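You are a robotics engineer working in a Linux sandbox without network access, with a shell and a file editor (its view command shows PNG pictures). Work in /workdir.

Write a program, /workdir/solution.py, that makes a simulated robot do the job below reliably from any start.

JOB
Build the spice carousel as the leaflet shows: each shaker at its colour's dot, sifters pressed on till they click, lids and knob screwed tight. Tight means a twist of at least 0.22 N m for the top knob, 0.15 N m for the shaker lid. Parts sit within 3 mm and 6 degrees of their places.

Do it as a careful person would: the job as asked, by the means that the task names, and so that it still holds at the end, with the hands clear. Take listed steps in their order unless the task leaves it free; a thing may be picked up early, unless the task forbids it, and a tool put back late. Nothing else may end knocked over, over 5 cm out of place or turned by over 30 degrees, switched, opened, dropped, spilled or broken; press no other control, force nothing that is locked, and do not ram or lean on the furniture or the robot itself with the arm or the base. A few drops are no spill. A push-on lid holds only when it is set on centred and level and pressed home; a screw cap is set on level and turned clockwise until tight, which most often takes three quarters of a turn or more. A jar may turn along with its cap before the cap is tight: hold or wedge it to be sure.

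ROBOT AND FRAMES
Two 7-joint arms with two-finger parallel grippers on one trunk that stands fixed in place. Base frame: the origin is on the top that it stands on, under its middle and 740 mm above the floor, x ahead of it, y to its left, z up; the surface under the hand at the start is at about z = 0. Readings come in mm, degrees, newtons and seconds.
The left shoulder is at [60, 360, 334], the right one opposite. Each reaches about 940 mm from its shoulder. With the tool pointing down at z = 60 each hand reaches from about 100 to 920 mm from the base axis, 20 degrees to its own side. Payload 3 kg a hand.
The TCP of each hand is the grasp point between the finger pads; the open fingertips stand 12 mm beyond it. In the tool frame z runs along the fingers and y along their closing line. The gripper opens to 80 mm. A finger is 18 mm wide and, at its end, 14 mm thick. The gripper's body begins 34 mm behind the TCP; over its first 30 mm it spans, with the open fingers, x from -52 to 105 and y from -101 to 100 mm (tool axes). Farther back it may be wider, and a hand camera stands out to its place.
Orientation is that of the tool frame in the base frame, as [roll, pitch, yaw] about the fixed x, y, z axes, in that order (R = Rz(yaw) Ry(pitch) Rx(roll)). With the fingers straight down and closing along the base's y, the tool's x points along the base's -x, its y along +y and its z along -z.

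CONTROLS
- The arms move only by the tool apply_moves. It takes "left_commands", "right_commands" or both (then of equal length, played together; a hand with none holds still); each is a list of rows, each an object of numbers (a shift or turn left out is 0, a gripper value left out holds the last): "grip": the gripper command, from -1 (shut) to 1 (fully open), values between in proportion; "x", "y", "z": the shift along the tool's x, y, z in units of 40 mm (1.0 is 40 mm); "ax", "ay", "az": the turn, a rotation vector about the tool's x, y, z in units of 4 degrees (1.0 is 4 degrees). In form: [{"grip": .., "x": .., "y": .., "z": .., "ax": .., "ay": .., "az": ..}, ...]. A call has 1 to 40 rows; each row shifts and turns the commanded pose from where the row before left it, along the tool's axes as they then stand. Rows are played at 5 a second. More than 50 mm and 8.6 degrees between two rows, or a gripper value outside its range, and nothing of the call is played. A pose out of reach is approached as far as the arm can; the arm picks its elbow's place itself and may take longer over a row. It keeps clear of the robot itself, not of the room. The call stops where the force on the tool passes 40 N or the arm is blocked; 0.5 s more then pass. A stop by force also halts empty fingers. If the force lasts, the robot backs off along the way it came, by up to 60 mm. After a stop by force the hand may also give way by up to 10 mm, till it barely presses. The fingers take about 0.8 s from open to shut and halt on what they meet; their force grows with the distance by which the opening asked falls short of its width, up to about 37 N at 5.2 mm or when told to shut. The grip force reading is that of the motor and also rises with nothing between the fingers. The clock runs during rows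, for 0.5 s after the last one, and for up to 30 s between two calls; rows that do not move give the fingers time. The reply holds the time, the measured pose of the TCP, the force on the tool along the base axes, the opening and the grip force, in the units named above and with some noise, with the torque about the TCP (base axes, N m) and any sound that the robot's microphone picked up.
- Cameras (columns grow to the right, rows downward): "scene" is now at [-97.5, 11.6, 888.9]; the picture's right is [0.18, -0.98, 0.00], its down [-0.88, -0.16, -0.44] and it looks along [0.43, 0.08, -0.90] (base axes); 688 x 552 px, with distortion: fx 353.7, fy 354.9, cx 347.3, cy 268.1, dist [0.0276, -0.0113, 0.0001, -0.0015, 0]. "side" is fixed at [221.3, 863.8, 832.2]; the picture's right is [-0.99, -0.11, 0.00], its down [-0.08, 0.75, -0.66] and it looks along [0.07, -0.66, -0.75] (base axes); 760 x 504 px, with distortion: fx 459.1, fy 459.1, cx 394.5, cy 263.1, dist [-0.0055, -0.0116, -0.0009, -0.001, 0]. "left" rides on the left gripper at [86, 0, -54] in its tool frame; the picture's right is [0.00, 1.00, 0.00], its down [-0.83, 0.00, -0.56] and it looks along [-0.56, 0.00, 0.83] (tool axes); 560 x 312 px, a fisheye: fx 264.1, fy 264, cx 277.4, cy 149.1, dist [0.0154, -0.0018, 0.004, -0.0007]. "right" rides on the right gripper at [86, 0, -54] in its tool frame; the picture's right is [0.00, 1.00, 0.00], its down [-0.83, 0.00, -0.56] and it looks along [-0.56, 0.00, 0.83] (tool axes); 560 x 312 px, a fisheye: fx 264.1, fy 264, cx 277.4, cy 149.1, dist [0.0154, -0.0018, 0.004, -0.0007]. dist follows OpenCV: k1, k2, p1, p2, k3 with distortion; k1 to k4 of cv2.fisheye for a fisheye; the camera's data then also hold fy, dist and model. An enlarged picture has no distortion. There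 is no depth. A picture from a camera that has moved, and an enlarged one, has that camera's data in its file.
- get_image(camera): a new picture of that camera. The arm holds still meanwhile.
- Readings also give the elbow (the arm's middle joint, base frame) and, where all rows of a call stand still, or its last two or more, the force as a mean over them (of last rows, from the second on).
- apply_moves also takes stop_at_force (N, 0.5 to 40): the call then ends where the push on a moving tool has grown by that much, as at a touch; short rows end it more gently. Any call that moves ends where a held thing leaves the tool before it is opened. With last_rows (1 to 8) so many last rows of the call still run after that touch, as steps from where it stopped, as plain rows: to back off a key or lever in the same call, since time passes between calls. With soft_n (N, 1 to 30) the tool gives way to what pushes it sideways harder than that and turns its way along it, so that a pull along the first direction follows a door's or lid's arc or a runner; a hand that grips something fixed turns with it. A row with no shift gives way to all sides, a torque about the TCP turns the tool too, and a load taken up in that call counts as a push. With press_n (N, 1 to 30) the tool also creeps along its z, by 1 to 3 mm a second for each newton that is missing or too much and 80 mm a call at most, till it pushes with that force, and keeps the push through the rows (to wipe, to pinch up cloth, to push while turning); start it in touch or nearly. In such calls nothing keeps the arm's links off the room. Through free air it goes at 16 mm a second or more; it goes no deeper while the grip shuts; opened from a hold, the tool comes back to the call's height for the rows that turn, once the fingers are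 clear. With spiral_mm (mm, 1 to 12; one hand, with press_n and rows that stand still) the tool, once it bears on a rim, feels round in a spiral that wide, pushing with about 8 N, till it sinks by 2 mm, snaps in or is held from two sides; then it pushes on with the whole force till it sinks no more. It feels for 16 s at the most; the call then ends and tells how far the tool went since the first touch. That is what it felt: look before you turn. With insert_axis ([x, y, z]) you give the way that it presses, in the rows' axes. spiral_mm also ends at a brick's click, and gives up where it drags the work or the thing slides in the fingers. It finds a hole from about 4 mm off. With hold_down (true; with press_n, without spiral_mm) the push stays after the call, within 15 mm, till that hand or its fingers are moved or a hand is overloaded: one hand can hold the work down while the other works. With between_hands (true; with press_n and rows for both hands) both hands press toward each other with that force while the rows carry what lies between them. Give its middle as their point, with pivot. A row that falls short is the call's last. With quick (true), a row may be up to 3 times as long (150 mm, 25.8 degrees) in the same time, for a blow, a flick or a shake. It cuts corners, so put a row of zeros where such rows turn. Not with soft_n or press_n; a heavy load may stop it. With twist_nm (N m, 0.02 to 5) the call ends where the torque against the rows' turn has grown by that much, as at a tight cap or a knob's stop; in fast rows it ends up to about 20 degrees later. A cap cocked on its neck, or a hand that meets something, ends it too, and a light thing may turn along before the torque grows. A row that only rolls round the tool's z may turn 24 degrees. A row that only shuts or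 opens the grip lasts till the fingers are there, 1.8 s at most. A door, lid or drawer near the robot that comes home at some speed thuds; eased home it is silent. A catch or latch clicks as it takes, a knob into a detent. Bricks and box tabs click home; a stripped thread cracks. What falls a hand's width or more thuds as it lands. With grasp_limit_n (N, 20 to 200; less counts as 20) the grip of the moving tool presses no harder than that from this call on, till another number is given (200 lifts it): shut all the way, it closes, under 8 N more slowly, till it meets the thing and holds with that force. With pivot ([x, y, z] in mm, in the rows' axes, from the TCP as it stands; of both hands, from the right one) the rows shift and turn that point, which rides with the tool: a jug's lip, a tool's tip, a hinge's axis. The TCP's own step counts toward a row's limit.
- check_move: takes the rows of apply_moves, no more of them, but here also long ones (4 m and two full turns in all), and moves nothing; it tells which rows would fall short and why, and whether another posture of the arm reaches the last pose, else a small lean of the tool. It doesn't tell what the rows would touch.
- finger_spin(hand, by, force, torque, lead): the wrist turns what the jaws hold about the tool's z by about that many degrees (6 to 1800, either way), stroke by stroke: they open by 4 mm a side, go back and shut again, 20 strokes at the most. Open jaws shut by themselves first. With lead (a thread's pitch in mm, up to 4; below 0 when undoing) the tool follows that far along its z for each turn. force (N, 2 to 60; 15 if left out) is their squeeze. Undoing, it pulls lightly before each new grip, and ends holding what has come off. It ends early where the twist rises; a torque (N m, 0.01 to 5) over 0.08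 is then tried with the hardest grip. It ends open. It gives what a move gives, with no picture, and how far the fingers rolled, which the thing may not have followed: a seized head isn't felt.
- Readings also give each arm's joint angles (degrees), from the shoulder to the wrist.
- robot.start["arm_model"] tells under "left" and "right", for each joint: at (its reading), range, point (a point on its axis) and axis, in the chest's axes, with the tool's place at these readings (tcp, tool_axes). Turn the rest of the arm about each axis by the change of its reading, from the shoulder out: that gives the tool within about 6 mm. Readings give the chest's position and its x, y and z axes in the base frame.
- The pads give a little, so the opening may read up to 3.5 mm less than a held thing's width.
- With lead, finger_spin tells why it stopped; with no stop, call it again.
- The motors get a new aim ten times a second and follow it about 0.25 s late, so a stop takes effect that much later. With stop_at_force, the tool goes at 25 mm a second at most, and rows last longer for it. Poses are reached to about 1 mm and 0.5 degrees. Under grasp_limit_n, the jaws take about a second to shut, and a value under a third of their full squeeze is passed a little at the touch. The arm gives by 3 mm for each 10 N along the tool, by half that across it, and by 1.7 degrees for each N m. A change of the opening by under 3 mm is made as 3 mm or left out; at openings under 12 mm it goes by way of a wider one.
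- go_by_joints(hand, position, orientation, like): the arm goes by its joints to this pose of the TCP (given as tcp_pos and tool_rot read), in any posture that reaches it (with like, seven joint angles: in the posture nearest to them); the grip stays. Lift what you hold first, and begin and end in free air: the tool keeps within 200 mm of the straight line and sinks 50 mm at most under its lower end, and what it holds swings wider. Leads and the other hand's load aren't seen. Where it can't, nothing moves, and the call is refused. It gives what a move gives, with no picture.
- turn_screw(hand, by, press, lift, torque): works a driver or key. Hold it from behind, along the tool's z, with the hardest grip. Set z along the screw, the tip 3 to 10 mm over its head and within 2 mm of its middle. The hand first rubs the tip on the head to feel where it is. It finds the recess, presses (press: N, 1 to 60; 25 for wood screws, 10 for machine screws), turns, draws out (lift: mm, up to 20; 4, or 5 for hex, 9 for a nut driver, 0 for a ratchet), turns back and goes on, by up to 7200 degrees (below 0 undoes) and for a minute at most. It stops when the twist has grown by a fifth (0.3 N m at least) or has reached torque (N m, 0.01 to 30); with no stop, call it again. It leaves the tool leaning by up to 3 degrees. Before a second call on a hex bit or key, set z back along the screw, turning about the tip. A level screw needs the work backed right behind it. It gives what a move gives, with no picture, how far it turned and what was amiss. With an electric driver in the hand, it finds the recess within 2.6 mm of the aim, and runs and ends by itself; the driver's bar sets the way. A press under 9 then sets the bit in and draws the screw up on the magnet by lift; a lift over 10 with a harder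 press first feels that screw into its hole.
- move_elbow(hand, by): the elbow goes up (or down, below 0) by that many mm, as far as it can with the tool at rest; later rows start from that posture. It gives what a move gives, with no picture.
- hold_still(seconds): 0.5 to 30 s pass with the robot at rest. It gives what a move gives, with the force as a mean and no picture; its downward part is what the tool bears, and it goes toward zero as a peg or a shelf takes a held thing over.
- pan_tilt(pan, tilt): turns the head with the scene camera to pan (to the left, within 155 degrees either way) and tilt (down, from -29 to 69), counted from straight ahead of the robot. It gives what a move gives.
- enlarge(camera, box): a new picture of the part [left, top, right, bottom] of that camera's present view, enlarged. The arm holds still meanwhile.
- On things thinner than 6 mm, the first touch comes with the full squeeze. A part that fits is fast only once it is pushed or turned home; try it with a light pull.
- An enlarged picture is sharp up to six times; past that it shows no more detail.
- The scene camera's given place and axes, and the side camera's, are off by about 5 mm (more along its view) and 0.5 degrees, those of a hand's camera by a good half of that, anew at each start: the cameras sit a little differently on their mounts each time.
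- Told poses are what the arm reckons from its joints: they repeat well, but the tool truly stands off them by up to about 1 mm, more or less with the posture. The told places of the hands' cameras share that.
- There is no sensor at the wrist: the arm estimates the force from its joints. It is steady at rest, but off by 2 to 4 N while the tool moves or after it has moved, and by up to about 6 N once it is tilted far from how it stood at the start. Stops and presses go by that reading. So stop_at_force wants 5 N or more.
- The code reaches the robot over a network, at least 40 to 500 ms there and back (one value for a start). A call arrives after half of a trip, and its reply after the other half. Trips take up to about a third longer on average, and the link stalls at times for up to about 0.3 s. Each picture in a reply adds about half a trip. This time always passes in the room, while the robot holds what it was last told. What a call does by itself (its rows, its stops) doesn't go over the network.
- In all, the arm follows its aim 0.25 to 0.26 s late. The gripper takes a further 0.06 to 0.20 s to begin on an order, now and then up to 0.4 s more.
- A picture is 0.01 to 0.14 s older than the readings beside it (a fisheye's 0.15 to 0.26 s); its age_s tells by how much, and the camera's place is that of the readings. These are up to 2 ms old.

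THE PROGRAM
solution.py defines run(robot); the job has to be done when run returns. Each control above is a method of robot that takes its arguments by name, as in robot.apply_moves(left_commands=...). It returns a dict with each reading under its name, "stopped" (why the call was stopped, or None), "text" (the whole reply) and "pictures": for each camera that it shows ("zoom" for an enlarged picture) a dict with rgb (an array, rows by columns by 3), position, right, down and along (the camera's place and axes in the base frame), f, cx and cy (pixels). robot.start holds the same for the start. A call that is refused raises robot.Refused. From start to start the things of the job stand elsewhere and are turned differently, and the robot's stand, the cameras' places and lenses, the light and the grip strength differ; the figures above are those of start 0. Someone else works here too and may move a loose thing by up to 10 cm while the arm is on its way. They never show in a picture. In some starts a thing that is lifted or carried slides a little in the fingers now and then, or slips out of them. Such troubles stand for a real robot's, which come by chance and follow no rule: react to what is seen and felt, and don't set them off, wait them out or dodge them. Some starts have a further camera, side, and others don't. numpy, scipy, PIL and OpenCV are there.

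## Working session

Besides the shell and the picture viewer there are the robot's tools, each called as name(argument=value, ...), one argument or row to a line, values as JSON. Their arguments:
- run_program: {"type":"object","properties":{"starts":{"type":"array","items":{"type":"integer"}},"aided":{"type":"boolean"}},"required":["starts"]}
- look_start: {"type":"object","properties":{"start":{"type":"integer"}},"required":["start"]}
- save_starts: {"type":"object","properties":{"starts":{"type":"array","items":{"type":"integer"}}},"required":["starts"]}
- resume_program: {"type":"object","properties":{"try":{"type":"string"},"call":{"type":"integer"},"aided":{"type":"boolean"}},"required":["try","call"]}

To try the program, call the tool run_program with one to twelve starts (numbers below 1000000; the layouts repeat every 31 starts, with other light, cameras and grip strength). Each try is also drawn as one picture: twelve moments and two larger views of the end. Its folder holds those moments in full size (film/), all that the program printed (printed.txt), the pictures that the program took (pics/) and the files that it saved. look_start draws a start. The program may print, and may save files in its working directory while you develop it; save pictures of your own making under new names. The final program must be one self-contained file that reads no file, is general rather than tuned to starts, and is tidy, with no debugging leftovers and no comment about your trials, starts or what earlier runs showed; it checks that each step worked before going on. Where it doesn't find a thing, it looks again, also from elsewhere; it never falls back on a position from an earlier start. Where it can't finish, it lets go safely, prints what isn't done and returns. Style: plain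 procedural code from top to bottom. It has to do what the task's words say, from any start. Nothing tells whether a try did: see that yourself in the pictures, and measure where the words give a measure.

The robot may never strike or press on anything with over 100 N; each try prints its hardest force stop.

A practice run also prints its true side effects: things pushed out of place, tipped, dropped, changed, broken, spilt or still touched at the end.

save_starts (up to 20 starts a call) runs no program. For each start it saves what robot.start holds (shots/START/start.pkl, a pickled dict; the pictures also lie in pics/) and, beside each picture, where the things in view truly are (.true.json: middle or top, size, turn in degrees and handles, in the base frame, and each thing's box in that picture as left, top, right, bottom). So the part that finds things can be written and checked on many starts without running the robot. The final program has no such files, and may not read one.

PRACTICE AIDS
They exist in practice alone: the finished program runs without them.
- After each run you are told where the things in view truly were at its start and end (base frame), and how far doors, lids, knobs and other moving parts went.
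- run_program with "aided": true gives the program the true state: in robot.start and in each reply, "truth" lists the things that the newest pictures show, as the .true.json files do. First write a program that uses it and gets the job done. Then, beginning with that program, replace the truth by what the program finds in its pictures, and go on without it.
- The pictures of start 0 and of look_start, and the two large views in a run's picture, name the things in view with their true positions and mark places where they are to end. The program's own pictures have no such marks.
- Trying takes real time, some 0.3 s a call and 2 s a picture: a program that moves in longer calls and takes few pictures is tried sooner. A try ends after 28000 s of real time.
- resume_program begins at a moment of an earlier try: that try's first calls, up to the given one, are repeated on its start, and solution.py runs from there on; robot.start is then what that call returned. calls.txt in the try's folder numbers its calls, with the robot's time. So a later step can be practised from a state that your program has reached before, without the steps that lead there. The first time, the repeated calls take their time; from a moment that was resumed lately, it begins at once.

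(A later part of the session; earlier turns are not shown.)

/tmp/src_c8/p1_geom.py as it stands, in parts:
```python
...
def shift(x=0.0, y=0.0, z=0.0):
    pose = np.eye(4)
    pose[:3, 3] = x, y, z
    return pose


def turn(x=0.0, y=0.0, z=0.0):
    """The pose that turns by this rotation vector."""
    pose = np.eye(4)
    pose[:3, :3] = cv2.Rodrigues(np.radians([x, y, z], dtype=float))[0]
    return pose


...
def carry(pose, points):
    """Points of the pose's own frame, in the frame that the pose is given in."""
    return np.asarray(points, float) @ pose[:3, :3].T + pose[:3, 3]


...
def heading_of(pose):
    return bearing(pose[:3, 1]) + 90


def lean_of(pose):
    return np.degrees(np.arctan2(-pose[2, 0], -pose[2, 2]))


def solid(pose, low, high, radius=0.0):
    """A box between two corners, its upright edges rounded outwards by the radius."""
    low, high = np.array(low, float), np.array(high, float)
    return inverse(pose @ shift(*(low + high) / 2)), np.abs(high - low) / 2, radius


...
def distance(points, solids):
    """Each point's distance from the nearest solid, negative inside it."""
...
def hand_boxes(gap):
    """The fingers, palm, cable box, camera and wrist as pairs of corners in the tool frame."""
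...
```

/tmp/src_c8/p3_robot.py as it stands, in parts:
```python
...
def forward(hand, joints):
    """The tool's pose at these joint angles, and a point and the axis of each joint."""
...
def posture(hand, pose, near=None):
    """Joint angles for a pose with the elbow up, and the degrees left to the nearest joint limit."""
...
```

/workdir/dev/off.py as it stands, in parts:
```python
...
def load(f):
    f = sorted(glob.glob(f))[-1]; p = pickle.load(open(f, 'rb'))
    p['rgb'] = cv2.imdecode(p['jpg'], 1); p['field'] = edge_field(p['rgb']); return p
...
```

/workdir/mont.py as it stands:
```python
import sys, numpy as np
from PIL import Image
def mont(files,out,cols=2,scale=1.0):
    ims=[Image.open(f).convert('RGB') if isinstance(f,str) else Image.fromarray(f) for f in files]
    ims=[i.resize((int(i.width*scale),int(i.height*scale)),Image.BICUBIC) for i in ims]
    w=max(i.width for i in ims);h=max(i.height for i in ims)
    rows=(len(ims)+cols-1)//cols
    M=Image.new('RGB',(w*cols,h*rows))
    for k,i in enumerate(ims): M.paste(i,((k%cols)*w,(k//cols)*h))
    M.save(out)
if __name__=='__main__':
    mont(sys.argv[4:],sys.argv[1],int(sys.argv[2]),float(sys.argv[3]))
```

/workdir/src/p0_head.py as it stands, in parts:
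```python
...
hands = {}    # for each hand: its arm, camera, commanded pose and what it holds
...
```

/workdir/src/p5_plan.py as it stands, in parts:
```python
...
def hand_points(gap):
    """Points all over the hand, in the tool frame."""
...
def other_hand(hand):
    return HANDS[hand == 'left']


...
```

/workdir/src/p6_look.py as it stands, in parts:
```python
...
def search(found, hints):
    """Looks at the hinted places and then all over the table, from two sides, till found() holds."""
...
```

```bash
cd /workdir && cat > /tmp/pr.py <<'E'
exec(open('/workdir/dev/off.py').read())
import re, collections
out,h=pickle.load(open('/workdir/runs/032_start7/probe.pkl','rb')); hands.update(h)
base=np.eye(4)
body=[solid(base, (0, 0, 0), (0, 0, 48), 49), solid(base, (-45, -26, 48), (45, 26, 88)), solid(base, (-110, -26, 88), (75, 26, 110)), solid(shift(8, 0, 110) @ turn(y=-9), (0, 0, 0), (0, 0, 520), 18)]
def feet(hand):
    foot = shift(*hands[hand]['shoulder'][:2]) @ shift(-5)
    return [solid(foot, (0, 0, 0), (0, 0, 140), 114), solid(foot, (0, 0, 140), (0, 0, 400), 95)]
def boxpts(low,high):
    return np.stack(np.meshgrid(*[np.linspace(a,b,int(abs(b-a)/8)+2) for a,b in zip(low,high)]),-1).reshape(-1,3)
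B=[boxpts(*b) for b in hand_boxes(50)]
groups={'palm':np.vstack(B[:2]),'cable':B[2],'cam':np.vstack(B[3:6]),'wrist':B[6],'fing':np.vstack(B[7:])}
C=collections.Counter(); rows=[]
for hand,poses,text in out:
    m=re.search(r'\(row (\d+): (.*?); short by ([\d.]+) mm and ([\d.]+)',text)
    if not m: C[text[:30]]+=1; continue
    n,why=int(m[1]),m[2]; C[(n>1,why[:40])]+=1
    if n>1 and 'meet' in why:
        P=poses[n-1]; j,sp=posture(hand,P); _,bones,_=forward(hand,j)
        sol=body if 'body' in why else feet(other_hand(hand)) if 'other' in why else feet(hand)
        d={k:round(distance(carry(P,v),sol).min()) for k,v in groups.items()}
        arm=round(distance(np.vstack([np.linspace(bones[3], bones[4], 6), carry(P, [0, 0, -215])]),sol).min()-62)
        rows.append((why[19:],hand,P[:3,3].round().tolist(),round(heading_of(P)),round(lean_of(P)),d,arm,m[3],round(distance(carry(P,hand_points(50)),hands[other_hand(hand)]['parked']).min())))
print(C)
for r in sorted(rows,key=lambda r:(r[0],r[2][2]))[::3]: print(*r)
E
python3 /tmp/pr.py | cut -c1-170
```

```text
Counter({(True, "the arm would meet the robot's body"): 257, (True, 'the arm would meet the other arm'): 78, (False, 'the arm would meet the other arm'): 44, (False, "the
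the other arm right [279.0, 354.0, 15.0] 133 0 {'palm': 26, 'cable': 121, 'cam': 38, 'wrist': 16, 'fing': 69} 60 7.0 29
the other arm right [249.0, 281.0, 15.0] 56 12 {'palm': -7, 'cable': 75, 'cam': 100, 'wrist': 1, 'fing': 45} 66 6.0 25
the other arm right [85.0, 216.0, 60.0] -84 0 {'palm': 2, 'cable': -20, 'cam': 62, 'wrist': 5, 'fing': 23} -10 10.0 -13
the other arm right [203.0, 201.0, 60.0] 268 -12 {'palm': 4, 'cable': 47, 'cam': 105, 'wrist': 27, 'fing': 57} 31 7.0 -7
the other arm right [204.0, 321.0, 60.0] 21 12 {'palm': -9, 'cable': -3, 'cam': 72, 'wrist': 6, 'fing': 10} 33 7.0 -7
the other arm right [121.0, 244.0, 110.0] -72 12 {'palm': 8, 'cable': -6, 'cam': 68, 'wrist': 12, 'fing': 4} 20 6.0 -26
the other arm right [189.0, 163.0, 110.0] 124 12 {'palm': 85, 'cable': 145, 'cam': 11, 'wrist': 56, 'fing': 109} 36 5.0 -5
the other arm right [184.0, 290.0, 110.0] 10 12 {'palm': 0, 'cable': 10, 'cam': 71, 'wrist': -4, 'fing': 1} 27 7.0 -35
the other arm right [159.0, 256.0, 110.0] -36 12 {'palm': 18, 'cable': 9, 'cam': 81, 'wrist': 27, 'fing': 20} 34 4.0 -10
the other arm right [124.0, 199.0, 110.0] 75 0 {'palm': 4, 'cable': 78, 'cam': 3, 'wrist': -3, 'fing': 26} 18 8.0 -28
the other arm left [218.0, -296.0, 110.0] 187 0 {'palm': 30, 'cable': 88, 'cam': -24, 'wrist': 28, 'fing': 46} 18 6.0 22
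the other arm left [175.0, -196.0, 110.0] -42 12 {'palm': -2, 'cable': 78, 'cam': 81, 'wrist': 61, 'fing': 37} 46 6.0 -1
the other arm right [126.0, 200.0, 180.0] -76 0 {'palm': 47, 'cable': 26, 'cam': 108, 'wrist': 31, 'fing': 56} 18 10.0 -24
the other arm right [229.0, 141.0, 180.0] 131 25 {'palm': 113, 'cable': 177, 'cam': 56, 'wrist': 58, 'fing': 158} 32 6.0 -2
the other arm right [155.0, 216.0, 180.0] 186 -12 {'palm': -12, 'cable': 89, 'cam': 41, 'wrist': 28, 'fing': 33} 43 9.0 -46
the other arm right [122.0, 262.0, 180.0] -49 25 {'palm': 15, 'cable': -5, 'cam': 79, 'wrist': 26, 'fing': 10} 52 10.0 -31
the other arm right [226.0, 216.0, 180.0] 60 0 {'palm': 25, 'cable': 120, 'cam': 112, 'wrist': 34, 'fing': 75} 67 6.0 -19
the other arm left [147.0, -228.0, 180.0] 15 0 {'palm': -3, 'cable': 17, 'cam': 84, 'wrist': 1, 'fing': 30} 4 4.0 -39
the other arm left [106.0, -185.0, 180.0] 20 0 {'palm': -4, 'cable': 46, 'cam': 99, 'wrist': 23, 'fing': 42} 25 8.0 -26
the other arm left [137.0, -174.0, 180.0] -40 0 {'palm': 3, 'cable': 103, 'cam': 84, 'wrist': 54, 'fing': 56} 46 3.0 -36
the other arm right [223.0, 191.0, 260.0] 218 -25 {'palm': 42, 'cable': 137, 'cam': 124, 'wrist': 98, 'fing': 92} 117 7.0 -4
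the other arm right [240.0, 169.0, 260.0] -5 -25 {'palm': 54, 'cable': 102, 'cam': 154, 'wrist': 22, 'fing': 121} 62 6.0 -21
the other arm right [213.0, 232.0, 260.0] -22 0 {'palm': 69, 'cable': 53, 'cam': 134, 'wrist': 53, 'fing': 90} 69 8.0 -1
the other arm right [264.0, 336.0, 260.0] 59 0 {'palm': 12, 'cable': 82, 'cam': 121, 'wrist': 12, 'fing': 65} 74 7.0 -41
the other arm left [176.0, -180.0, 260.0] 42 -25 {'palm': 44, 'cable': 39, 'cam': 106, 'wrist': 0, 'fing': 92} 4 7.0 -31
the other arm left [186.0, -294.0, 260.0] -20 0 {'palm': -24, 'cable': 7, 'cam': 68, 'wrist': -13, 'fing': 12} 29 4.0 -33
the robot's body right [113.0, 71.0, 15.0] 264 25 {'palm': -9, 'cable': 44, 'cam': 20, 'wrist': -10, 'fing': 31} 30 4.0 201
the robot's body right [64.0, 29.0, 15.0] 239 -25 {'palm': 0, 'cable': 57, 'cam': -11, 'wrist': 18, 'fing': -6} 19 7.0 122
the robot's body right [68.0, 37.0, 15.0] -24 25 {'palm': -10, 'cable': -7, 'cam': 46, 'wrist': 7, 'fing': -8} -2 10.0 134
the robot's body right [88.0, 69.0, 15.0] -31 12 {'palm': -18, 'cable': 35, 'cam': 48, 'wrist': 9, 'fing': 14} -22 6.0 91
the robot's body right [149.0, 188.0, 15.0] 263 -25 {'palm': 150, 'cable': 223, 'cam': 104, 'wrist': 173, 'fing': 160} 79 4.0 38
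the robot's body right [252.0, 311.0, 15.0] 263 0 {'palm': 277, 'cable': 356, 'cam': 235, 'wrist': 275, 'fing': 311} 118 6.0 33
the robot's body right [289.0, 119.0, 15.0] 117 25 {'palm': 131, 'cable': 215, 'cam': 227, 'wrist': 141, 'fing': 186} 148 9.0 90
the robot's body right [229.0, 242.0, 15.0] -2 -25 {'palm': 142, 'cable': 216, 'cam': 250, 'wrist': 182, 'fing': 215} 98 8.0 26
the robot's body right [156.0, 168.0, 15.0] -22 -25 {'palm': 61, 'cable': 149, 'cam': 152, 'wrist': 117, 'fing': 119} 54 6.0 26
the robot's body right [210.0, 252.0, 15.0] 33 12 {'palm': 219, 'cable': 220, 'cam': 300, 'wrist': 226, 'fing': 246} 115 9.0 20
the robot's body right [236.0, -253.0, 15.0] 223 0 {'palm': 175, 'cable': 258, 'cam': 274, 'wrist': 230, 'fing': 230} 241 7.0 415
the robot's body right [196.0, -269.0, 15.0] 156 -25 {'palm': 215, 'cable': 303, 'cam': 208, 'wrist': 248, 'fing': 246} 236 5.0 451
the robot's body right [173.0, -250.0, 15.0] 94 12 {'palm': 177, 'cable': 251, 'cam': 130, 'wrist': 159, 'fing': 217} 171 7.0 389
the robot's body right [241.0, -328.0, 15.0] 123 -12 {'palm': 325, 'cable': 384, 'cam': 253, 'wrist': 321, 'fing': 342} 268 4.0 501
the robot's body right [253.0, -291.0, 15.0] -82 25 {'palm': 282, 'cable': 287, 'cam': 367, 'wrist': 305, 'fing': 302} 292 7.0 535
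the robot's body right [184.0, -212.0, 15.0] 248 -12 {'palm': 107, 'cable': 166, 'cam': 214, 'wrist': 139, 'fing': 172} 161 4.0 344
the robot's body right [125.0, -223.0, 15.0] 38 0 {'palm': 100, 'cable': 197, 'cam': 168, 'wrist': 101, 'fing': 155} 174 7.0 344
the robot's body right [143.0, -177.0, 15.0] -3 -12 {'palm': 52, 'cable': 128, 'cam': 161, 'wrist': 56, 'fing': 120} 125 9.0 307
the robot's body left [119.0, 59.0, 15.0] 139 0 {'palm': -15, 'cable': 56, 'cam': 48, 'wrist': 9, 'fing': 33} 61 5.0 185
the robot's body left [111.0, 85.0, 15.0] 134 0 {'palm': -10, 'cable': 51, 'cam': 74, 'wrist': 10, 'fing': 38} 68 7.0 213
the robot's body left [94.0, -27.0, 15.0] 42 12 {'palm': -13, 'cable': -2, 'cam': 46, 'wrist': 6, 'fing': 6} -27 5.0 163
the robot's body left [72.0, 66.0, 15.0] 181 -12 {'palm': -8, 'cable': 49, 'cam': 21, 'wrist': 12, 'fing': 18} 19 7.0 199
the robot's body left [99.0, 36.0, 15.0] 224 0 {'palm': -3, 'cable': 54, 'cam': -17, 'wrist': 10, 'fing': 36} 34 9.0 166
the robot's body left [138.0, 21.0, 15.0] -74 0 {'palm': -10, 'cable': 43, 'cam': 62, 'wrist': 17, 'fing': 39} 69 4.0 189
the robot's body left [105.0, -237.0, 15.0] 94 25 {'palm': 132, 'cable': 205, 'cam': 86, 'wrist': 99, 'fing': 175} 12 4.0 36
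the robot's body left [257.0, -343.0, 15.0] 142 25 {'palm': 270, 'cable': 352, 'cam': 245, 'wrist': 241, 'fing': 331} 118 4.0 61
the robot's body left [133.0, -180.0, 15.0] -17 25 {'palm': 99, 'cable': 135, 'cam': 199, 'wrist': 112, 'fing': 138} 95 10.0 66
the robot's body left [170.0, -258.0, 15.0] 55 0 {'palm': 152, 'cable': 255, 'cam': 195, 'wrist': 149, 'fing': 207} 83 9.0 25
the robot's body left [128.0, -171.0, 15.0] 233 0 {'palm': 60, 'cable': 117, 'cam': 165, 'wrist': 92, 'fing': 113} 56 8.0 38
the robot's body left [250.0, -283.0, 15.0] 203 0 {'palm': 206, 'cable': 302, 'cam': 288, 'wrist': 259, 'fing': 262} 121 9.0 87
the robot's body left [187.0, -206.0, 15.0] -40 0 {'palm': 172, 'cable': 157, 'cam': 238, 'wrist': 156, 'fing': 196} 95 5.0 46
the robot's body left [247.0, -293.0, 15.0] -59 0 {'palm': 287, 'cable': 265, 'cam': 347, 'wrist': 272, 'fing': 311} 118 8.0 81
the robot's body left [233.0, 296.0, 15.0] 139 -12 {'palm': 206, 'cable': 290, 'cam': 305, 'wrist': 215, 'fing': 263} 266 9.0 411
the robot's body left [168.0, 200.0, 15.0] 126 -12 {'palm': 84, 'cable': 162, 'cam': 193, 'wrist': 88, 'fing': 151} 154 5.0 304
the robot's body left [171.0, 194.0, 15.0] 212 0 {'palm': 140, 'cable': 214, 'cam': 100, 'wrist': 125, 'fing': 170} 166 7.0 322
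the robot's body left [151.0, 197.0, 15.0] 103 -12 {'palm': 98, 'cable': 126, 'cam': 189, 'wrist': 83, 'fing': 150} 130 9.0 317
the robot's body left [250.0, 341.0, 15.0] 113 0 {'palm': 266, 'cable': 316, 'cam': 372, 'wrist': 261, 'fing': 318} 292 4.0 490
the robot's body left [251.0, 305.0, 15.0] 255 0 {'palm': 285, 'cable': 354, 'cam': 226, 'wrist': 274, 'fing': 312} 274 7.0 470
the robot's body left [217.0, 315.0, 15.0] -74 25 {'palm': 203, 'cable': 305, 'cam': 231, 'wrist': 214, 'fing': 276} 218 9.0 421
the robot's body left [165.0, 190.0, 15.0] 34 12 {'palm': 148, 'cable': 143, 'cam': 223, 'wrist': 149, 'fing': 172} 128 9.0 365
the robot's body left [237.0, 373.0, 15.0] -18 12 {'palm': 281, 'cable': 363, 'cam': 381, 'wrist': 335, 'fing': 334} 345 4.0 524
the robot's body right [111.0, -85.0, 60.0] 171 0 {'palm': 15, 'cable': 83, 'cam': 26, 'wrist': 55, 'fing': 35} 73 7.0 233
the robot's body right [46.0, 31.0, 60.0] 14 25 {'palm': -11, 'cable': 1, 'cam': 29, 'wrist': 39, 'fing': -7} 14 10.0 88
the robot's body right [231.0, 273.0, 60.0] 261 0 {'palm': 238, 'cable': 314, 'cam': 191, 'wrist': 239, 'fing': 266} 117 10.0 -6
the robot's body right [244.0, 349.0, 60.0] 157 -12 {'palm': 263, 'cable': 353, 'cam': 348, 'wrist': 278, 'fing': 313} 124 7.0 24
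the robot's body right [240.0, 277.0, 60.0] 74 12 {'palm': 267, 'cable': 256, 'cam': 340, 'wrist': 271, 'fing': 282} 120 7.0 -26
the robot's body right [156.0, -184.0, 60.0] 128 -12 {'palm': 155, 'cable': 214, 'cam': 88, 'wrist': 164, 'fing': 167} 137 8.0 346
the robot's body left [91.0, -87.0, 60.0] 49 -12 {'palm': -10, 'cable': 79, 'cam': 46, 'wrist': 17, 'fing': 25} 23 4.0 41
the robot's body left [77.0, -8.0, 60.0] 44 25 {'palm': -9, 'cable': 3, 'cam': 37, 'wrist': 35, 'fing': -7} 7 6.0 184
the robot's body left [76.0, 11.0, 60.0] -39 0 {'palm': -10, 'cable': -5, 'cam': 25, 'wrist': -5, 'fing': -6} 14 9.0 159
the robot's body left [108.0, -29.0, 60.0] -21 -25 {'palm': -8, 'cable': -11, 'cam': 39, 'wrist': -17, 'fing': 18} -42 10.0 129
the robot's body left [217.0, -278.0, 60.0] 147 -12 {'palm': 239, 'cable': 317, 'cam': 203, 'wrist': 257, 'fing': 263} 119 4.0 30
the robot's body left [195.0, -223.0, 60.0] 145 -25 {'palm': 204, 'cable': 269, 'cam': 163, 'wrist': 229, 'fing': 208} 128 7.0 45
the robot's body left [154.0, -216.0, 60.0] 187 0 {'palm': 100, 'cable': 200, 'cam': 180, 'wrist': 162, 'fing': 154} 79 6.0 0
the robot's body left [159.0, 228.0, 60.0] 117 -25 {'palm': 102, 'cable': 161, 'cam': 209, 'wrist': 97, 'fing': 166} 164 7.0 298
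the robot's body right [94.0, -47.0, 110.0] 252 -25 {'palm': -17, 'cable': 30, 'cam': 77, 'wrist': 48, 'fing': -1} 57 5.0 131
the robot's body right [49.0, -28.0, 110.0] -10 0 {'palm': 4, 'cable': -16, 'cam': 67, 'wrist': -3, 'fing': -10} -1 6.0 151
the robot's body right [53.0, 46.0, 110.0] 49 -12 {'palm': 5, 'cable': -14, 'cam': 65, 'wrist': -17, 'fing': -3} -30 6.0 125
the robot's body right [147.0, 254.0, 110.0] 175 -25 {'palm': 146, 'cable': 240, 'cam': 231, 'wrist': 190, 'fing': 190} 108 6.0 -11
the robot's body right [178.0, 190.0, 110.0] 52 25 {'palm': 191, 'cable': 176, 'cam': 254, 'wrist': 227, 'fing': 179} 121 7.0 -32
the robot's body right [255.0, -174.0, 110.0] 200 25 {'palm': 127, 'cable': 230, 'cam': 184, 'wrist': 176, 'fing': 180} 200 6.0 318
the robot's body left [98.0, 38.0, 110.0] 112 0 {'palm': -16, 'cable': 49, 'cam': 77, 'wrist': 3, 'fing': -10} 48 3.0 187
the robot's body left [62.0, -14.0, 110.0] -5 -12 {'palm': 0, 'cable': -16, 'cam': 61, 'wrist': -17, 'fing': -10} -37 9.0 112
the robot's body left [61.0, 17.0, 110.0] -46 0 {'palm': -17, 'cable': 20, 'cam': 59, 'wrist': -2, 'fing': -10} 7 5.0 156
the robot's body left [121.0, -176.0, 110.0] 181 0 {'palm': 63, 'cable': 159, 'cam': 143, 'wrist': 136, 'fing': 106} 62 4.0 -46
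the robot's body left [272.0, 358.0, 110.0] 123 -25 {'palm': 275, 'cable': 344, 'cam': 384, 'wrist': 278, 'fing': 331} 302 4.0 439
the robot's body right [85.0, 32.0, 180.0] 198 0 {'palm': 52, 'cable': 111, 'cam': -15, 'wrist': 45, 'fing': 59} 45 6.0 84
the robot's body right [110.0, 62.0, 180.0] 134 0 {'palm': 11, 'cable': 112, 'cam': 99, 'wrist': 26, 'fing': 59} 56 7.0 70
the robot's body right [81.0, 21.0, 180.0] 50 -25 {'palm': -11, 'cable': 19, 'cam': 66, 'wrist': -17, 'fing': 31} -5 9.0 127
the robot's body right [316.0, -310.0, 180.0] 215 0 {'palm': 290, 'cable': 378, 'cam': 377, 'wrist': 369, 'fing': 332} 298 5.0 449
the robot's body right [304.0, -323.0, 180.0] 89 -25 {'palm': 335, 'cable': 415, 'cam': 349, 'wrist': 376, 'fing': 347} 271 10.0 490
the robot's body right [356.0, -361.0, 180.0] -40 -12 {'palm': 407, 'cable': 389, 'cam': 473, 'wrist': 399, 'fing': 427} 283 3.0 498
the robot's body left [91.0, -1.0, 180.0] 165 25 {'palm': 14, 'cable': 78, 'cam': -10, 'wrist': -17, 'fing': 53} -36 8.0 123
the robot's body left [83.0, 9.0, 180.0] 198 0 {'palm': 44, 'cable': 103, 'cam': -15, 'wrist': 36, 'fing': 56} 40 8.0 126
the robot's body left [80.0, -26.0, 180.0] 217 0 {'palm': 8, 'cable': 85, 'cam': 43, 'wrist': 21, 'fing': 29} 38 4.0 94
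the robot's body left [279.0, 365.0, 180.0] 38 12 {'palm': 372, 'cable': 373, 'cam': 453, 'wrist': 403, 'fing': 377} 266 7.0 517
the robot's body left [301.0, 304.0, 180.0] 253 -12 {'palm': 336, 'cable': 403, 'cam': 304, 'wrist': 369, 'fing': 339} 293 5.0 459
the robot's body right [105.0, -0.0, 260.0] 137 12 {'palm': 30, 'cable': 114, 'cam': 51, 'wrist': 7, 'fing': 64} 44 7.0 100
the robot's body right [150.0, 30.0, 260.0] 146 25 {'palm': 46, 'cable': 145, 'cam': 83, 'wrist': 25, 'fing': 103} 55 6.0 59
the robot's body right [261.0, -256.0, 260.0] -87 12 {'palm': 284, 'cable': 322, 'cam': 389, 'wrist': 322, 'fing': 300} 297 4.0 439
the robot's body right [236.0, -341.0, 260.0] 253 -12 {'palm': 302, 'cable': 352, 'cam': 411, 'wrist': 338, 'fing': 350} 297 9.0 470
the robot's body right [191.0, -328.0, 260.0] 54 25 {'palm': 258, 'cable': 357, 'cam': 303, 'wrist': 263, 'fing': 315} 289 10.0 392
the robot's body left [70.0, 4.0, 260.0] 177 0 {'palm': 44, 'cable': 103, 'cam': -17, 'wrist': 37, 'fing': 57} 38 10.0 123
the robot's body left [270.0, 386.0, 260.0] 148 0 {'palm': 359, 'cable': 438, 'cam': 449, 'wrist': 377, 'fing': 393} 264 9.0 512
the robot's body left [139.0, 207.0, 260.0] 80 -12 {'palm': 166, 'cable': 179, 'cam': 252, 'wrist': 140, 'fing': 207} 162 5.0 341
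the robot's body left [365.0, 413.0, 260.0] 33 -25 {'palm': 451, 'cable': 449, 'cam': 529, 'wrist': 426, 'fing': 481} 260 9.0 515
```

```bash
cd /workdir && wc -l src/* && ls dev && cat src/p0*
```

```text
  104 src/p0_head.py
  152 src/p1_geom.py
  187 src/p2_vision.py
  177 src/p3_robot.py
  310 src/p4_find.py
  361 src/p5_plan.py
  277 src/p6_look.py
  279 src/p7_work.py
  244 src/p8_job.py
 2091 total
base0.py
build.py
debug.py
ed.py
ev
exp1.py
exp2.py
exp3.py
exp4.py
exp5.py
exp6.py
explib.py
fake.py
meas.py
mk
off.py
p
pa.py
pb.py
probe1.py
probe2.py
probe3.py
probe_self.py
scantest.py
show
"""Builds the spice carousel: foot, glide ring, rack, sleeve, knob, shakers, sifters, lids.

Lengths are mm and angles degrees. A pose is a 4 x 4 matrix in the base frame; a part's own
frame lies in the middle of its underside.
"""
import functools
import itertools

import cv2
import numpy as np
from scipy import ndimage
from scipy.optimize import least_squares
from scipy.spatial.transform import Rotation

HANDS = ('left', 'right')

# Each part as upright prisms: (half the straight side, corner radius, bottom, top).
BODY = {
    'foot': [(0, 64, 0, 14.3), (0, 5, 14.3, 143), (0, 4, 143, 156)],
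    'ring': [(0, 26, 0, 9)],
    'rack': [(0, 107.8, 0, 30), (0, 15, 30, 62)],
    'sleeve': [(0, 13, 0, 60)],
    'knob': [(0, 17, 0, 24)],
    'shaker': [(15.5, 6.5, 0, 58), (0, 18, 58, 75.5), (0, 15, 75.5, 83)],
    'sifter': [(0, 18, 0, 10)],
    'lid': [(0, 21.8, 0, 24.8)],
}
# Round edges that show in pictures: (radius, height).
RIMS = {
    'foot': [(63.3, 12.9), (61.5, 14.3), (63.7, 1)],
    'ring': [(26, 8.1), (25.1, 9), (5.3, 8.1), (6.1, 9), (26, 0.7)],
    'rack': [(107.8, 30), (14.9, 61.3), (14.1, 62.1), (5.5, 61.3), (6.3, 62.1)],
    'sleeve': [(13, 59.2), (12.1, 60), (5.5, 59.2), (6.3, 60), (13, 0.7)],
    'knob': [(17, 22.8), (15.7, 24.1), (17, 0.8)],
    'shaker': [(14.9, 82.3), (14.2, 83.1), (12.5, 83.1), (18, 74.7), (16.8, 75.8), (18, 63.2)],
    'sifter': [(18, 8.7), (16.8, 10), (18, 0.5), (2, 10)],
    'lid': [(21.6, 23.9), (20.5, 24.8), (21.8, 0.5)],
}
# Colours on circles round a part's axis: (radius, height, brightness, warmth) against the table's.
# Large parts come first, as a piece of one may look like a small one. A third circle needs the exact place.
LOOKS = {
    'rack': [(40, 30, (0.6, 2.6), (0.45, 1.3))],
    'foot': [(45, 14.3, (0.6, 2.0), (0.1, 0.45))],
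    'shaker': [(6, 76, (0.2, 2.4), (0.45, 4)), (16, 75, (0.6, 3.5), (0.05, 1.2))],
    'ring': [(18, 9, (1.25, 3.5), (0.1, 0.45)), (9, 9, (1.25, 3.5), (0.1, 0.45)), (23, 9, (1.25, 3.5), (0.1, 0.45))],
    'lid': [(14, 24.8, (0, 0.5), (-4, 4)), (18.5, 24.8, (0, 0.5), (-4, 4))],
    'sleeve': [(9.5, 60, (0, 0.5), (-4, 4))],
    'sifter': [(5, 10, (1.25, 3.5), (0.1, 0.45)), (14.5, 10, (1.25, 3.5), (0.1, 0.45)), (0.3, 10, (0, 1.1), (-4, 4))],
    'knob': [(10, 24, (0.45, 2.6), (0, 0.5)), (5, 24, (0.45, 2.6), (0, 0.5)), (0.3, 24, (0.65, 3), (-0.1, 0.5))],
}
RADIUS = {kind: 1.414 * prisms[0][0] + prisms[0][1] for kind, prisms in BODY.items()}
HEIGHT = {kind: prisms[-1][3] for kind, prisms in BODY.items()}
SYMMETRY = dict.fromkeys(BODY, 0) | {'shaker': 90, 'rack': 72}
# The spices' colours: of a label's bands against its white, and of a dot against the rack's wood.
BANDS = {'paprika': (0.93, 0.5, 0.05), 'oregano': (0.18, 0.6, 0.12), 'garlic': (0.93, 0.81, 0.05),
         'chilli': (0.75, 0.13, 0.08), 'cumin': (0.44, 0.27, 0.08)}
DOTS = {'paprika': (1.11, 0.71, 0.2), 'oregano': (0.29, 0.82, 0.33), 'garlic': (1.15, 1.11, 0.18),
        'chilli': (0.93, 0.29, 0.33), 'cumin': (0.56, 0.42, 0.26)}
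COUNT = dict.fromkeys(BODY, 1) | {'shaker': 5, 'sifter': 5, 'lid': 5}

# Where the fingers take each part: (height, width).
GRIP = {'foot': (128, 10), 'ring': (13.5, 51), 'rack': (58, 29.5), 'sleeve': (54, 25), 'knob': (16, 33.5),
        'shaker': (76, 35.5), 'sifter': (14.5, 35.5), 'lid': (22, 43)}
# The parts that can come to lie on their sides, and how far along them the fingers then take them.
LYING_GRIP = {'shaker': 78.5, 'sleeve': 54, 'lid': 29, 'knob': 28.5}
# The leaflet's steps in their order. For each part: the one that bears it, the height of its seat
# on that, how far above the seat it first meets something, how far above it may be let go, and the
# leans that suit the hand. For threads: pitch, length in degrees, twist to apply, longest stroke.
SLIGHT, OUTWARDS = (0, -12, 12, -25, 25), (12, 20, 28)
ANY_LEAN, RIGHTING = SLIGHT + (-35, 31, -45, 45, -50), (25, 31, -45, -50, 12, -35)
FIT = {
    'ring': dict(on='foot', seat=14.3, meets=142, rests=122, leans=SLIGHT),
    'rack': dict(on='foot', seat=23.3, meets=133, rests=50, leans=SLIGHT),
    'sleeve': dict(on='rack', seat=62, meets=71, rests=0, leans=SLIGHT),
    'knob': dict(on='sleeve', seat=60, meets=11.5, rests=8, leans=(0, 12),
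                 pitch=1.25, thread=2160, torque=0.38, stroke=240),
    'shaker': dict(on='rack', seat=6, meets=24, rests=0, leans=OUTWARDS),
    'sifter': dict(on='shaker', seat=75.5, meets=7.5, rests=3, leans=OUTWARDS),
    'lid': dict(on='sifter', seat=-11, meets=21, rests=4.4, leans=OUTWARDS,
                pitch=2.5, thread=540, torque=0.28, stroke=100),
}
POCKET_RADIUS, DOT_RADIUS = 66.1, 98.4
SHOULDER = 63.2                              # of a shaker, below its neck
LEAFLET_SLOPE = 61
ELBOW_ROOM = 115                             # round a part, within which others may hinder the hand
WRIST_GIVE, ARM_GIVE = 1.7, 0.3              # degrees for each N m, mm for each N
LOWEST_OVER_ROD = 125.5                      # of the TCP, with the palm clear of the rod's tip
PATIENCE = 1500                              # seconds, after which a step is not tried anew
TABLE_X, TABLE_Y = (-40, 820), (-700, 900)   # where parts are looked for
PARK = {'left': ((290, 700, 400), 240), 'right': ((430, -330, 400), 180)}

# The hand camera's nominal place in the tool frame.
CAMERA_PLACE, CAMERA_TURN = (86.4, 0, -54.35), (-34.25, 0, 90.08)

bot = {}      # the robot, its newest readings and what is known of the table
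hands = {}    # for each hand: its arm, camera, commanded pose and what it holds
things = []   # the parts that have been found
room = []     # fixed obstacles


class Setback(Exception):
    """A step has not worked and has to be tried anew."""
```

```bash
cd /workdir && cat src/p1* src/p3*
```

```text
# ---------------------------------------------------------------- geometry

def shift(x=0.0, y=0.0, z=0.0):
    pose = np.eye(4)
    pose[:3, 3] = x, y, z
    return pose


def turn(x=0.0, y=0.0, z=0.0):
    """The pose that turns by this rotation vector."""
    pose = np.eye(4)
    pose[:3, :3] = cv2.Rodrigues(np.radians([x, y, z], dtype=float))[0]
    return pose


def pose_of(position, angles):
    pose = shift(*position)
    pose[:3, :3] = Rotation.from_euler('xyz', angles, degrees=True).as_matrix()
    return pose


def inverse(pose):
    back = np.eye(4)
    back[:3, :3] = pose[:3, :3].T
    back[:3, 3] = -pose[:3, 3] @ pose[:3, :3]
    return back


def carry(pose, points):
    """Points of the pose's own frame, in the frame that the pose is given in."""
    return np.asarray(points, float) @ pose[:3, :3].T + pose[:3, 3]


def rotation_vector(pose):
    return Rotation.from_matrix(pose[:3, :3]).as_rotvec(degrees=True)


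def length(vectors):
    return np.sqrt(np.sum(np.square(vectors), axis=-1))


def unit(vectors):
    return vectors / (length(vectors)[..., None] + 1e-12)


def wrap(angle, period=360):
    return (angle + period / 2) % period - period / 2


def bearing(vector):
    return np.degrees(np.arctan2(vector[1], vector[0]))


def towards(angle):
    """Level unit vectors with these bearings."""
    angle = np.radians(angle)
    return np.stack([np.cos(angle), np.sin(angle), 0 * angle], -1)


def tilt_of(pose):
    return np.degrees(np.arccos(np.clip(pose[2, 2], -1, 1)))


def has_fallen(pose):
    return tilt_of(pose) > 45


def upright(pose):
    return shift(*pose[:3, 3]) @ turn(z=bearing(pose[:3, 0]))


def middle_of(kind, pose):
    return carry(pose, [0, 0, HEIGHT[kind] / 2])


def lying_pose(kind, point, angle, roll):
    """A part on its side with its middle over the point and its top towards the angle."""
    half, radius = BODY[kind][0][:2]
    axis = shift(*point[:2], radius + half * np.abs(towards(roll)).sum()) @ turn(z=angle) @ turn(y=90)
    return axis @ turn(z=roll) @ shift(z=-HEIGHT[kind] / 2)


def spun(pose, centre, angle):
    """The pose, turned about the vertical through a point."""
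    return shift(*centre[:2]) @ turn(z=angle) @ shift(-centre[0], -centre[1]) @ pose


def hand_pose(position, heading, lean=0.0):
    """Fingers down, the camera's side towards the heading and, with lean, lowered."""
    return shift(*position) @ turn(z=heading) @ turn(x=180) @ turn(y=-lean)


def heading_of(pose):
    return bearing(pose[:3, 1]) + 90


def lean_of(pose):
    return np.degrees(np.arctan2(-pose[2, 0], -pose[2, 2]))


def solid(pose, low, high, radius=0.0):
    """A box between two corners, its upright edges rounded outwards by the radius."""
    low, high = np.array(low, float), np.array(high, float)
    return inverse(pose @ shift(*(low + high) / 2)), np.abs(high - low) / 2, radius


def part_solids(kind, pose):
    return [solid(pose, (-half, -half, bottom), (half, half, top), radius)
            for half, radius, bottom, top in BODY[kind]]


def distance(points, solids):
    """Each point's distance from the nearest solid, negative inside it."""
    nearest = np.full(np.shape(points)[:-1], 1e3)
    for into, half, radius in solids:
        out = np.abs(carry(into, points)) - half
        x, y, z = out[..., 0], out[..., 1], out[..., 2]
        side = np.hypot(np.maximum(x, 0), np.maximum(y, 0)) + np.minimum(np.maximum(x, y), 0) - radius
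        away = np.hypot(np.maximum(side, 0), np.maximum(z, 0)) + np.minimum(np.maximum(side, z), 0)
        nearest = np.minimum(nearest, away)
    return nearest


def hand_boxes(gap):
    """The fingers, palm, cable box, camera and wrist as pairs of corners in the tool frame."""
    boxes = [((-23, -101, -46), (23, 101, -34)), ((-30, -101, -105), (30, 101, -46)),
             ((-52, -17, -82), (-30, 17, -45)), ((74, -17, -82), (104, 17, -52)),
             ((88, -17, -52), (96, 17, -50)), ((30, -10, -98), (82, 10, -68)),
             ((-46, -92, -200), (46, 46, -105))]
    for side in (-1, 1):
        for thick, back, front in ((14, 0, 12), (19, -12, 0), (26, -34, -12)):
            boxes.append(((-9.5, side * gap / 2, back), (9.5, side * (gap / 2 + thick), front)))
    return boxes


def hand_solids(pose, gap):
    return [solid(pose, low, high) for low, high in hand_boxes(gap)]


def outline(half, radius, count):
    """Points and tangents round a square with rounded corners, or round a circle."""
    normal = towards((np.arange(count) + 0.5) * 360 / count)
    points, tangents = radius * normal + half * np.sign(normal), np.cross([0, 0, 1], normal)
    if half:
        sides = towards(np.arange(4) * 90.0).repeat(count, 0)
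        along = np.cross([0, 0, 1], sides)
        steps = np.tile(np.linspace(-half, half, count), 4)[:, None]
        points = np.vstack([points, (half + radius) * sides + steps * along])
        tangents = np.vstack([tangents, along])
    return points, tangents


# ---------------------------------------------------------------- talking to the robot

def call(control, **arguments):
    reply = getattr(bot['robot'], control)(**arguments)
    bot.update(reply)
    bot['heard'] += ''.join(line for line in reply['text'].splitlines() if line.startswith('heard'))
    return reply


def tool(hand):
    return pose_of(bot[hand + '_tcp_pos'], bot[hand + '_tool_rot'])


def gap_of(hand):
    return bot[hand + '_finger_gap']


def push_of(hand):
    """The force with which the tool bears down."""
    return bot[hand + '_wrist_force'][2]


def joints_of(hand):
    return np.array(bot[hand + '_joint angles'])


def set_up(robot):
    for store in (bot, hands, things, room):
        store.clear()
    bot.update(robot.start, robot=robot, heard='', head_error=np.eye(4), site=None, barred=[], last_seen=np.zeros(3))
    chest = np.array(bot['chest position'], float)
    for hand in HANDS:
        model = bot['arm_model'][hand]
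        flange = shift(*(chest + model['tcp']))
        flange[:3, :3] = Rotation.from_matrix(np.transpose(model['tool_axes'])).as_matrix()
        hands[hand] = dict(at=np.array(model['at']), limits=np.array(model['range']), flange=flange,
                           points=chest + model['point'], axes=unit(np.array(model['axis'])),
                           shoulder=chest + model['point'][0], lens=robot.start['pictures'][hand],
                           mount=np.zeros(6), aim=tool(hand), load=None)
        hands[hand]['parked'] = arm_solids(hand, posture(hand, hand_pose(*PARK[hand]))[0])


def forward(hand, joints):
    """The tool's pose at these joint angles, and a point and the axis of each joint."""
    arm = hands[hand]
    turns = Rotation.from_rotvec(arm['axes'] * (joints - arm['at'])[:, None], degrees=True).as_matrix()
    pose, points, axes = np.eye(4), np.zeros((7, 3)), np.zeros((7, 3))
    for index in range(7):
        points[index] = carry(pose, arm['points'][index])
        axes[index] = pose[:3, :3] @ arm['axes'][index]
        pose[:3, :3] = pose[:3, :3] @ turns[index]
        pose[:3, 3] = points[index] - pose[:3, :3] @ arm['points'][index]
    return pose @ arm['flange'], points, axes


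def posture(hand, pose, near=None):
    """Joint angles for a pose with the elbow up, and the degrees left to the nearest joint limit."""
    arm = hands[hand]
    if near is None:
        swing = bearing(pose[:3, 3] - arm['shoulder'])
        roll = np.sign(arm['axes'][6, 2]) * wrap(heading_of(pose) - swing - 180)
        near = [np.sign(arm['axes'][0, 2]) * swing, 10, 0, 120, 0, 50, roll]
    joints, free = np.array(near, float), [0, 1, 3, 4, 5, 6]
    for _ in range(30):
        now, points, axes = forward(hand, joints)
        error = np.r_[pose[:3, 3] - now[:3, 3], 300 * cv2.Rodrigues(pose[:3, :3] @ now[:3, :3].T)[0].ravel()]
        if length(error) < 0.5:
            middle = arm['limits'][6].mean()
            joints[6] = middle + wrap(joints[6] - middle)
            spare = np.minimum(joints - arm['limits'][:, 0], arm['limits'][:, 1] - joints)
            return joints, min(spare.min(), (joints[3] - 40) / 2)
        slopes = np.r_[np.cross(axes, now[:3, 3] - points).T, 300 * axes.T][:, free]
        step = np.degrees(np.linalg.solve(slopes.T @ slopes + 100 * np.eye(6), slopes.T @ error))
        joints[free] += step * min(1, 25 / np.abs(step).max())
    return joints, -90.0


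def arm_solids(hand, joints):
    pose, points, axes = forward(hand, joints)
    links = [(points[1] - 80 * axes[1], points[1] + 80 * axes[1], 95), (points[1], points[2], 85),
             (points[3] - 60 * axes[3], points[3] + 60 * axes[3], 80), (points[3], points[4], 75),
             (points[4], carry(pose, [0, 0, -200]), 70), (carry(pose, [0, 0, -150]), carry(pose, [0, 0, -40]), 110)]
    solids = []
    for start, end, radius in links:
        way = end - start
        along = shift(*start) @ turn(z=bearing(way)) @ turn(y=bearing([way[2], length(way[:2])]))
        solids.append(solid(along, (0, 0, -55), (0, 0, length(way) + 55), radius))
    return solids


def blend(start, goal, share):
    pose = start @ turn(*share * rotation_vector(inverse(start) @ goal))
    pose[:3, 3] += share * (goal[:3, 3] - start[:3, 3])
    return pose


def rows_through(start, poses, stride):
    rows = []
    for goal in poses:
        step = inverse(start) @ goal
        count = int(max(length(step[:3, 3]) / stride, length(rotation_vector(step)) / 8.3)) + 1
        stations = [blend(start, goal, index / count) for index in range(count + 1)]
        for before, after in zip(stations, stations[1:]):
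            step = inverse(before) @ after
            values = np.r_[step[:3, 3] / 40, rotation_vector(step) / 4]
            rows.append(dict(zip(('x', 'y', 'z', 'ax', 'ay', 'az'), values.tolist())))
        start = goal
    return rows


def note_aim(hand, meant):
    """Keeps track of the pose from which the next rows will start."""
    now = tool(hand)
    off = inverse(meant) @ now
    settled = length(off[:3, 3]) < 0.9 and length(rotation_vector(off)) < 0.3 and not bot['stopped']
    hands[hand]['aim'] = blend(meant, now, 0.35) if settled else now


def move(hand, poses, gap=None, stride=48, rest=0, **options):
    """Leads the tool through the poses and rests for some rows; tells why it stopped, or None."""
    start = hands[hand]['aim']
    rows = rows_through(start, poses, stride) + [{'z': 0.0} for _ in range(rest)]
    if gap is not None:
        rows = rows or [{}]
        rows[0]['grip'] = float(np.clip(gap / 40 - 1, -1, 1))
    for first in range(0, len(rows), 40):
        if call('apply_moves', **{hand + '_commands': rows[first:first + 40]}, **options)['stopped']:
            break
    note_aim(hand, poses[-1] if poses else start)
    return bot['stopped']


def picture_from(shot, camera, solids):
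    return dict(rgb=shot['rgb'], camera=camera, f=shot['f'], centre=np.array([shot['cx'], shot['cy']]),
                field=edge_field(shot['rgb']), hand=solids)


def told_camera(shot):
    camera = shift(*shot['position'])
    camera[:3, :3] = Rotation.from_matrix(np.c_[shot['right'], shot['down'], shot['along']]).as_matrix()
    return camera


def mounted_camera(pose, told, mount):
    """A hand camera's true pose, from the tool's pose, the told axes and the mount's error."""
    axes = inverse(pose) @ told
    axes[:3, 3] = 0
    return pose @ shift(*(CAMERA_PLACE + mount[:3])) @ turn(*mount[3:]) @ axes


def snap(hand, point, radius):
    """An enlarged picture from a hand's camera of what lies within the radius of a point."""
    pose, lens = tool(hand), hands[hand]['lens']
    seen = carry(inverse(pose @ pose_of(CAMERA_PLACE, CAMERA_TURN)), point)
    size = np.array(lens['rgb'].shape[1::-1])
    middle = [lens['cx'], lens['cy']] + lens['f'] * np.arctan2(length(seen[:2]), seen[2]) * unit(seen[:2])
    half = np.clip(lens['f'] * np.arcsin(min(radius / length(seen), 0.95)), 46, size[0] / 2)
    low = np.clip(middle - half, 0, np.maximum(size - 2 * half, 0))
    box = np.r_[low, np.minimum(low + 2 * half, size)].astype(int).tolist()
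    shot = call('enlarge', camera=hand, box=box)['pictures']['zoom']
    told = told_camera(shot)
    picture = picture_from(shot, mounted_camera(pose, told, hands[hand]['mount']), hand_solids(pose, gap_of(hand)))
    return dict(picture, tool=pose, told=told)


def scene_snap(point, radius):
    """An enlarged picture from the head of what lies within the radius of a point."""
    lens = bot['robot'].start['pictures']['scene']
    seen = carry(inverse(told_camera(lens)), point)
    size = np.array(lens['rgb'].shape[1::-1])
    middle = [lens['cx'], lens['cy']] + lens['f'] * seen[:2] / seen[2]
    half = np.minimum(lens['f'] * radius / seen[2] * size / size[1], size / 2)
    low = np.clip(middle - half, 0, size - 2 * half)
    shot = call('enlarge', camera='scene', box=np.r_[low, low + 2 * half].astype(int).tolist())['pictures']['zoom']
    return picture_from(shot, bot['head_error'] @ told_camera(shot), [])
```

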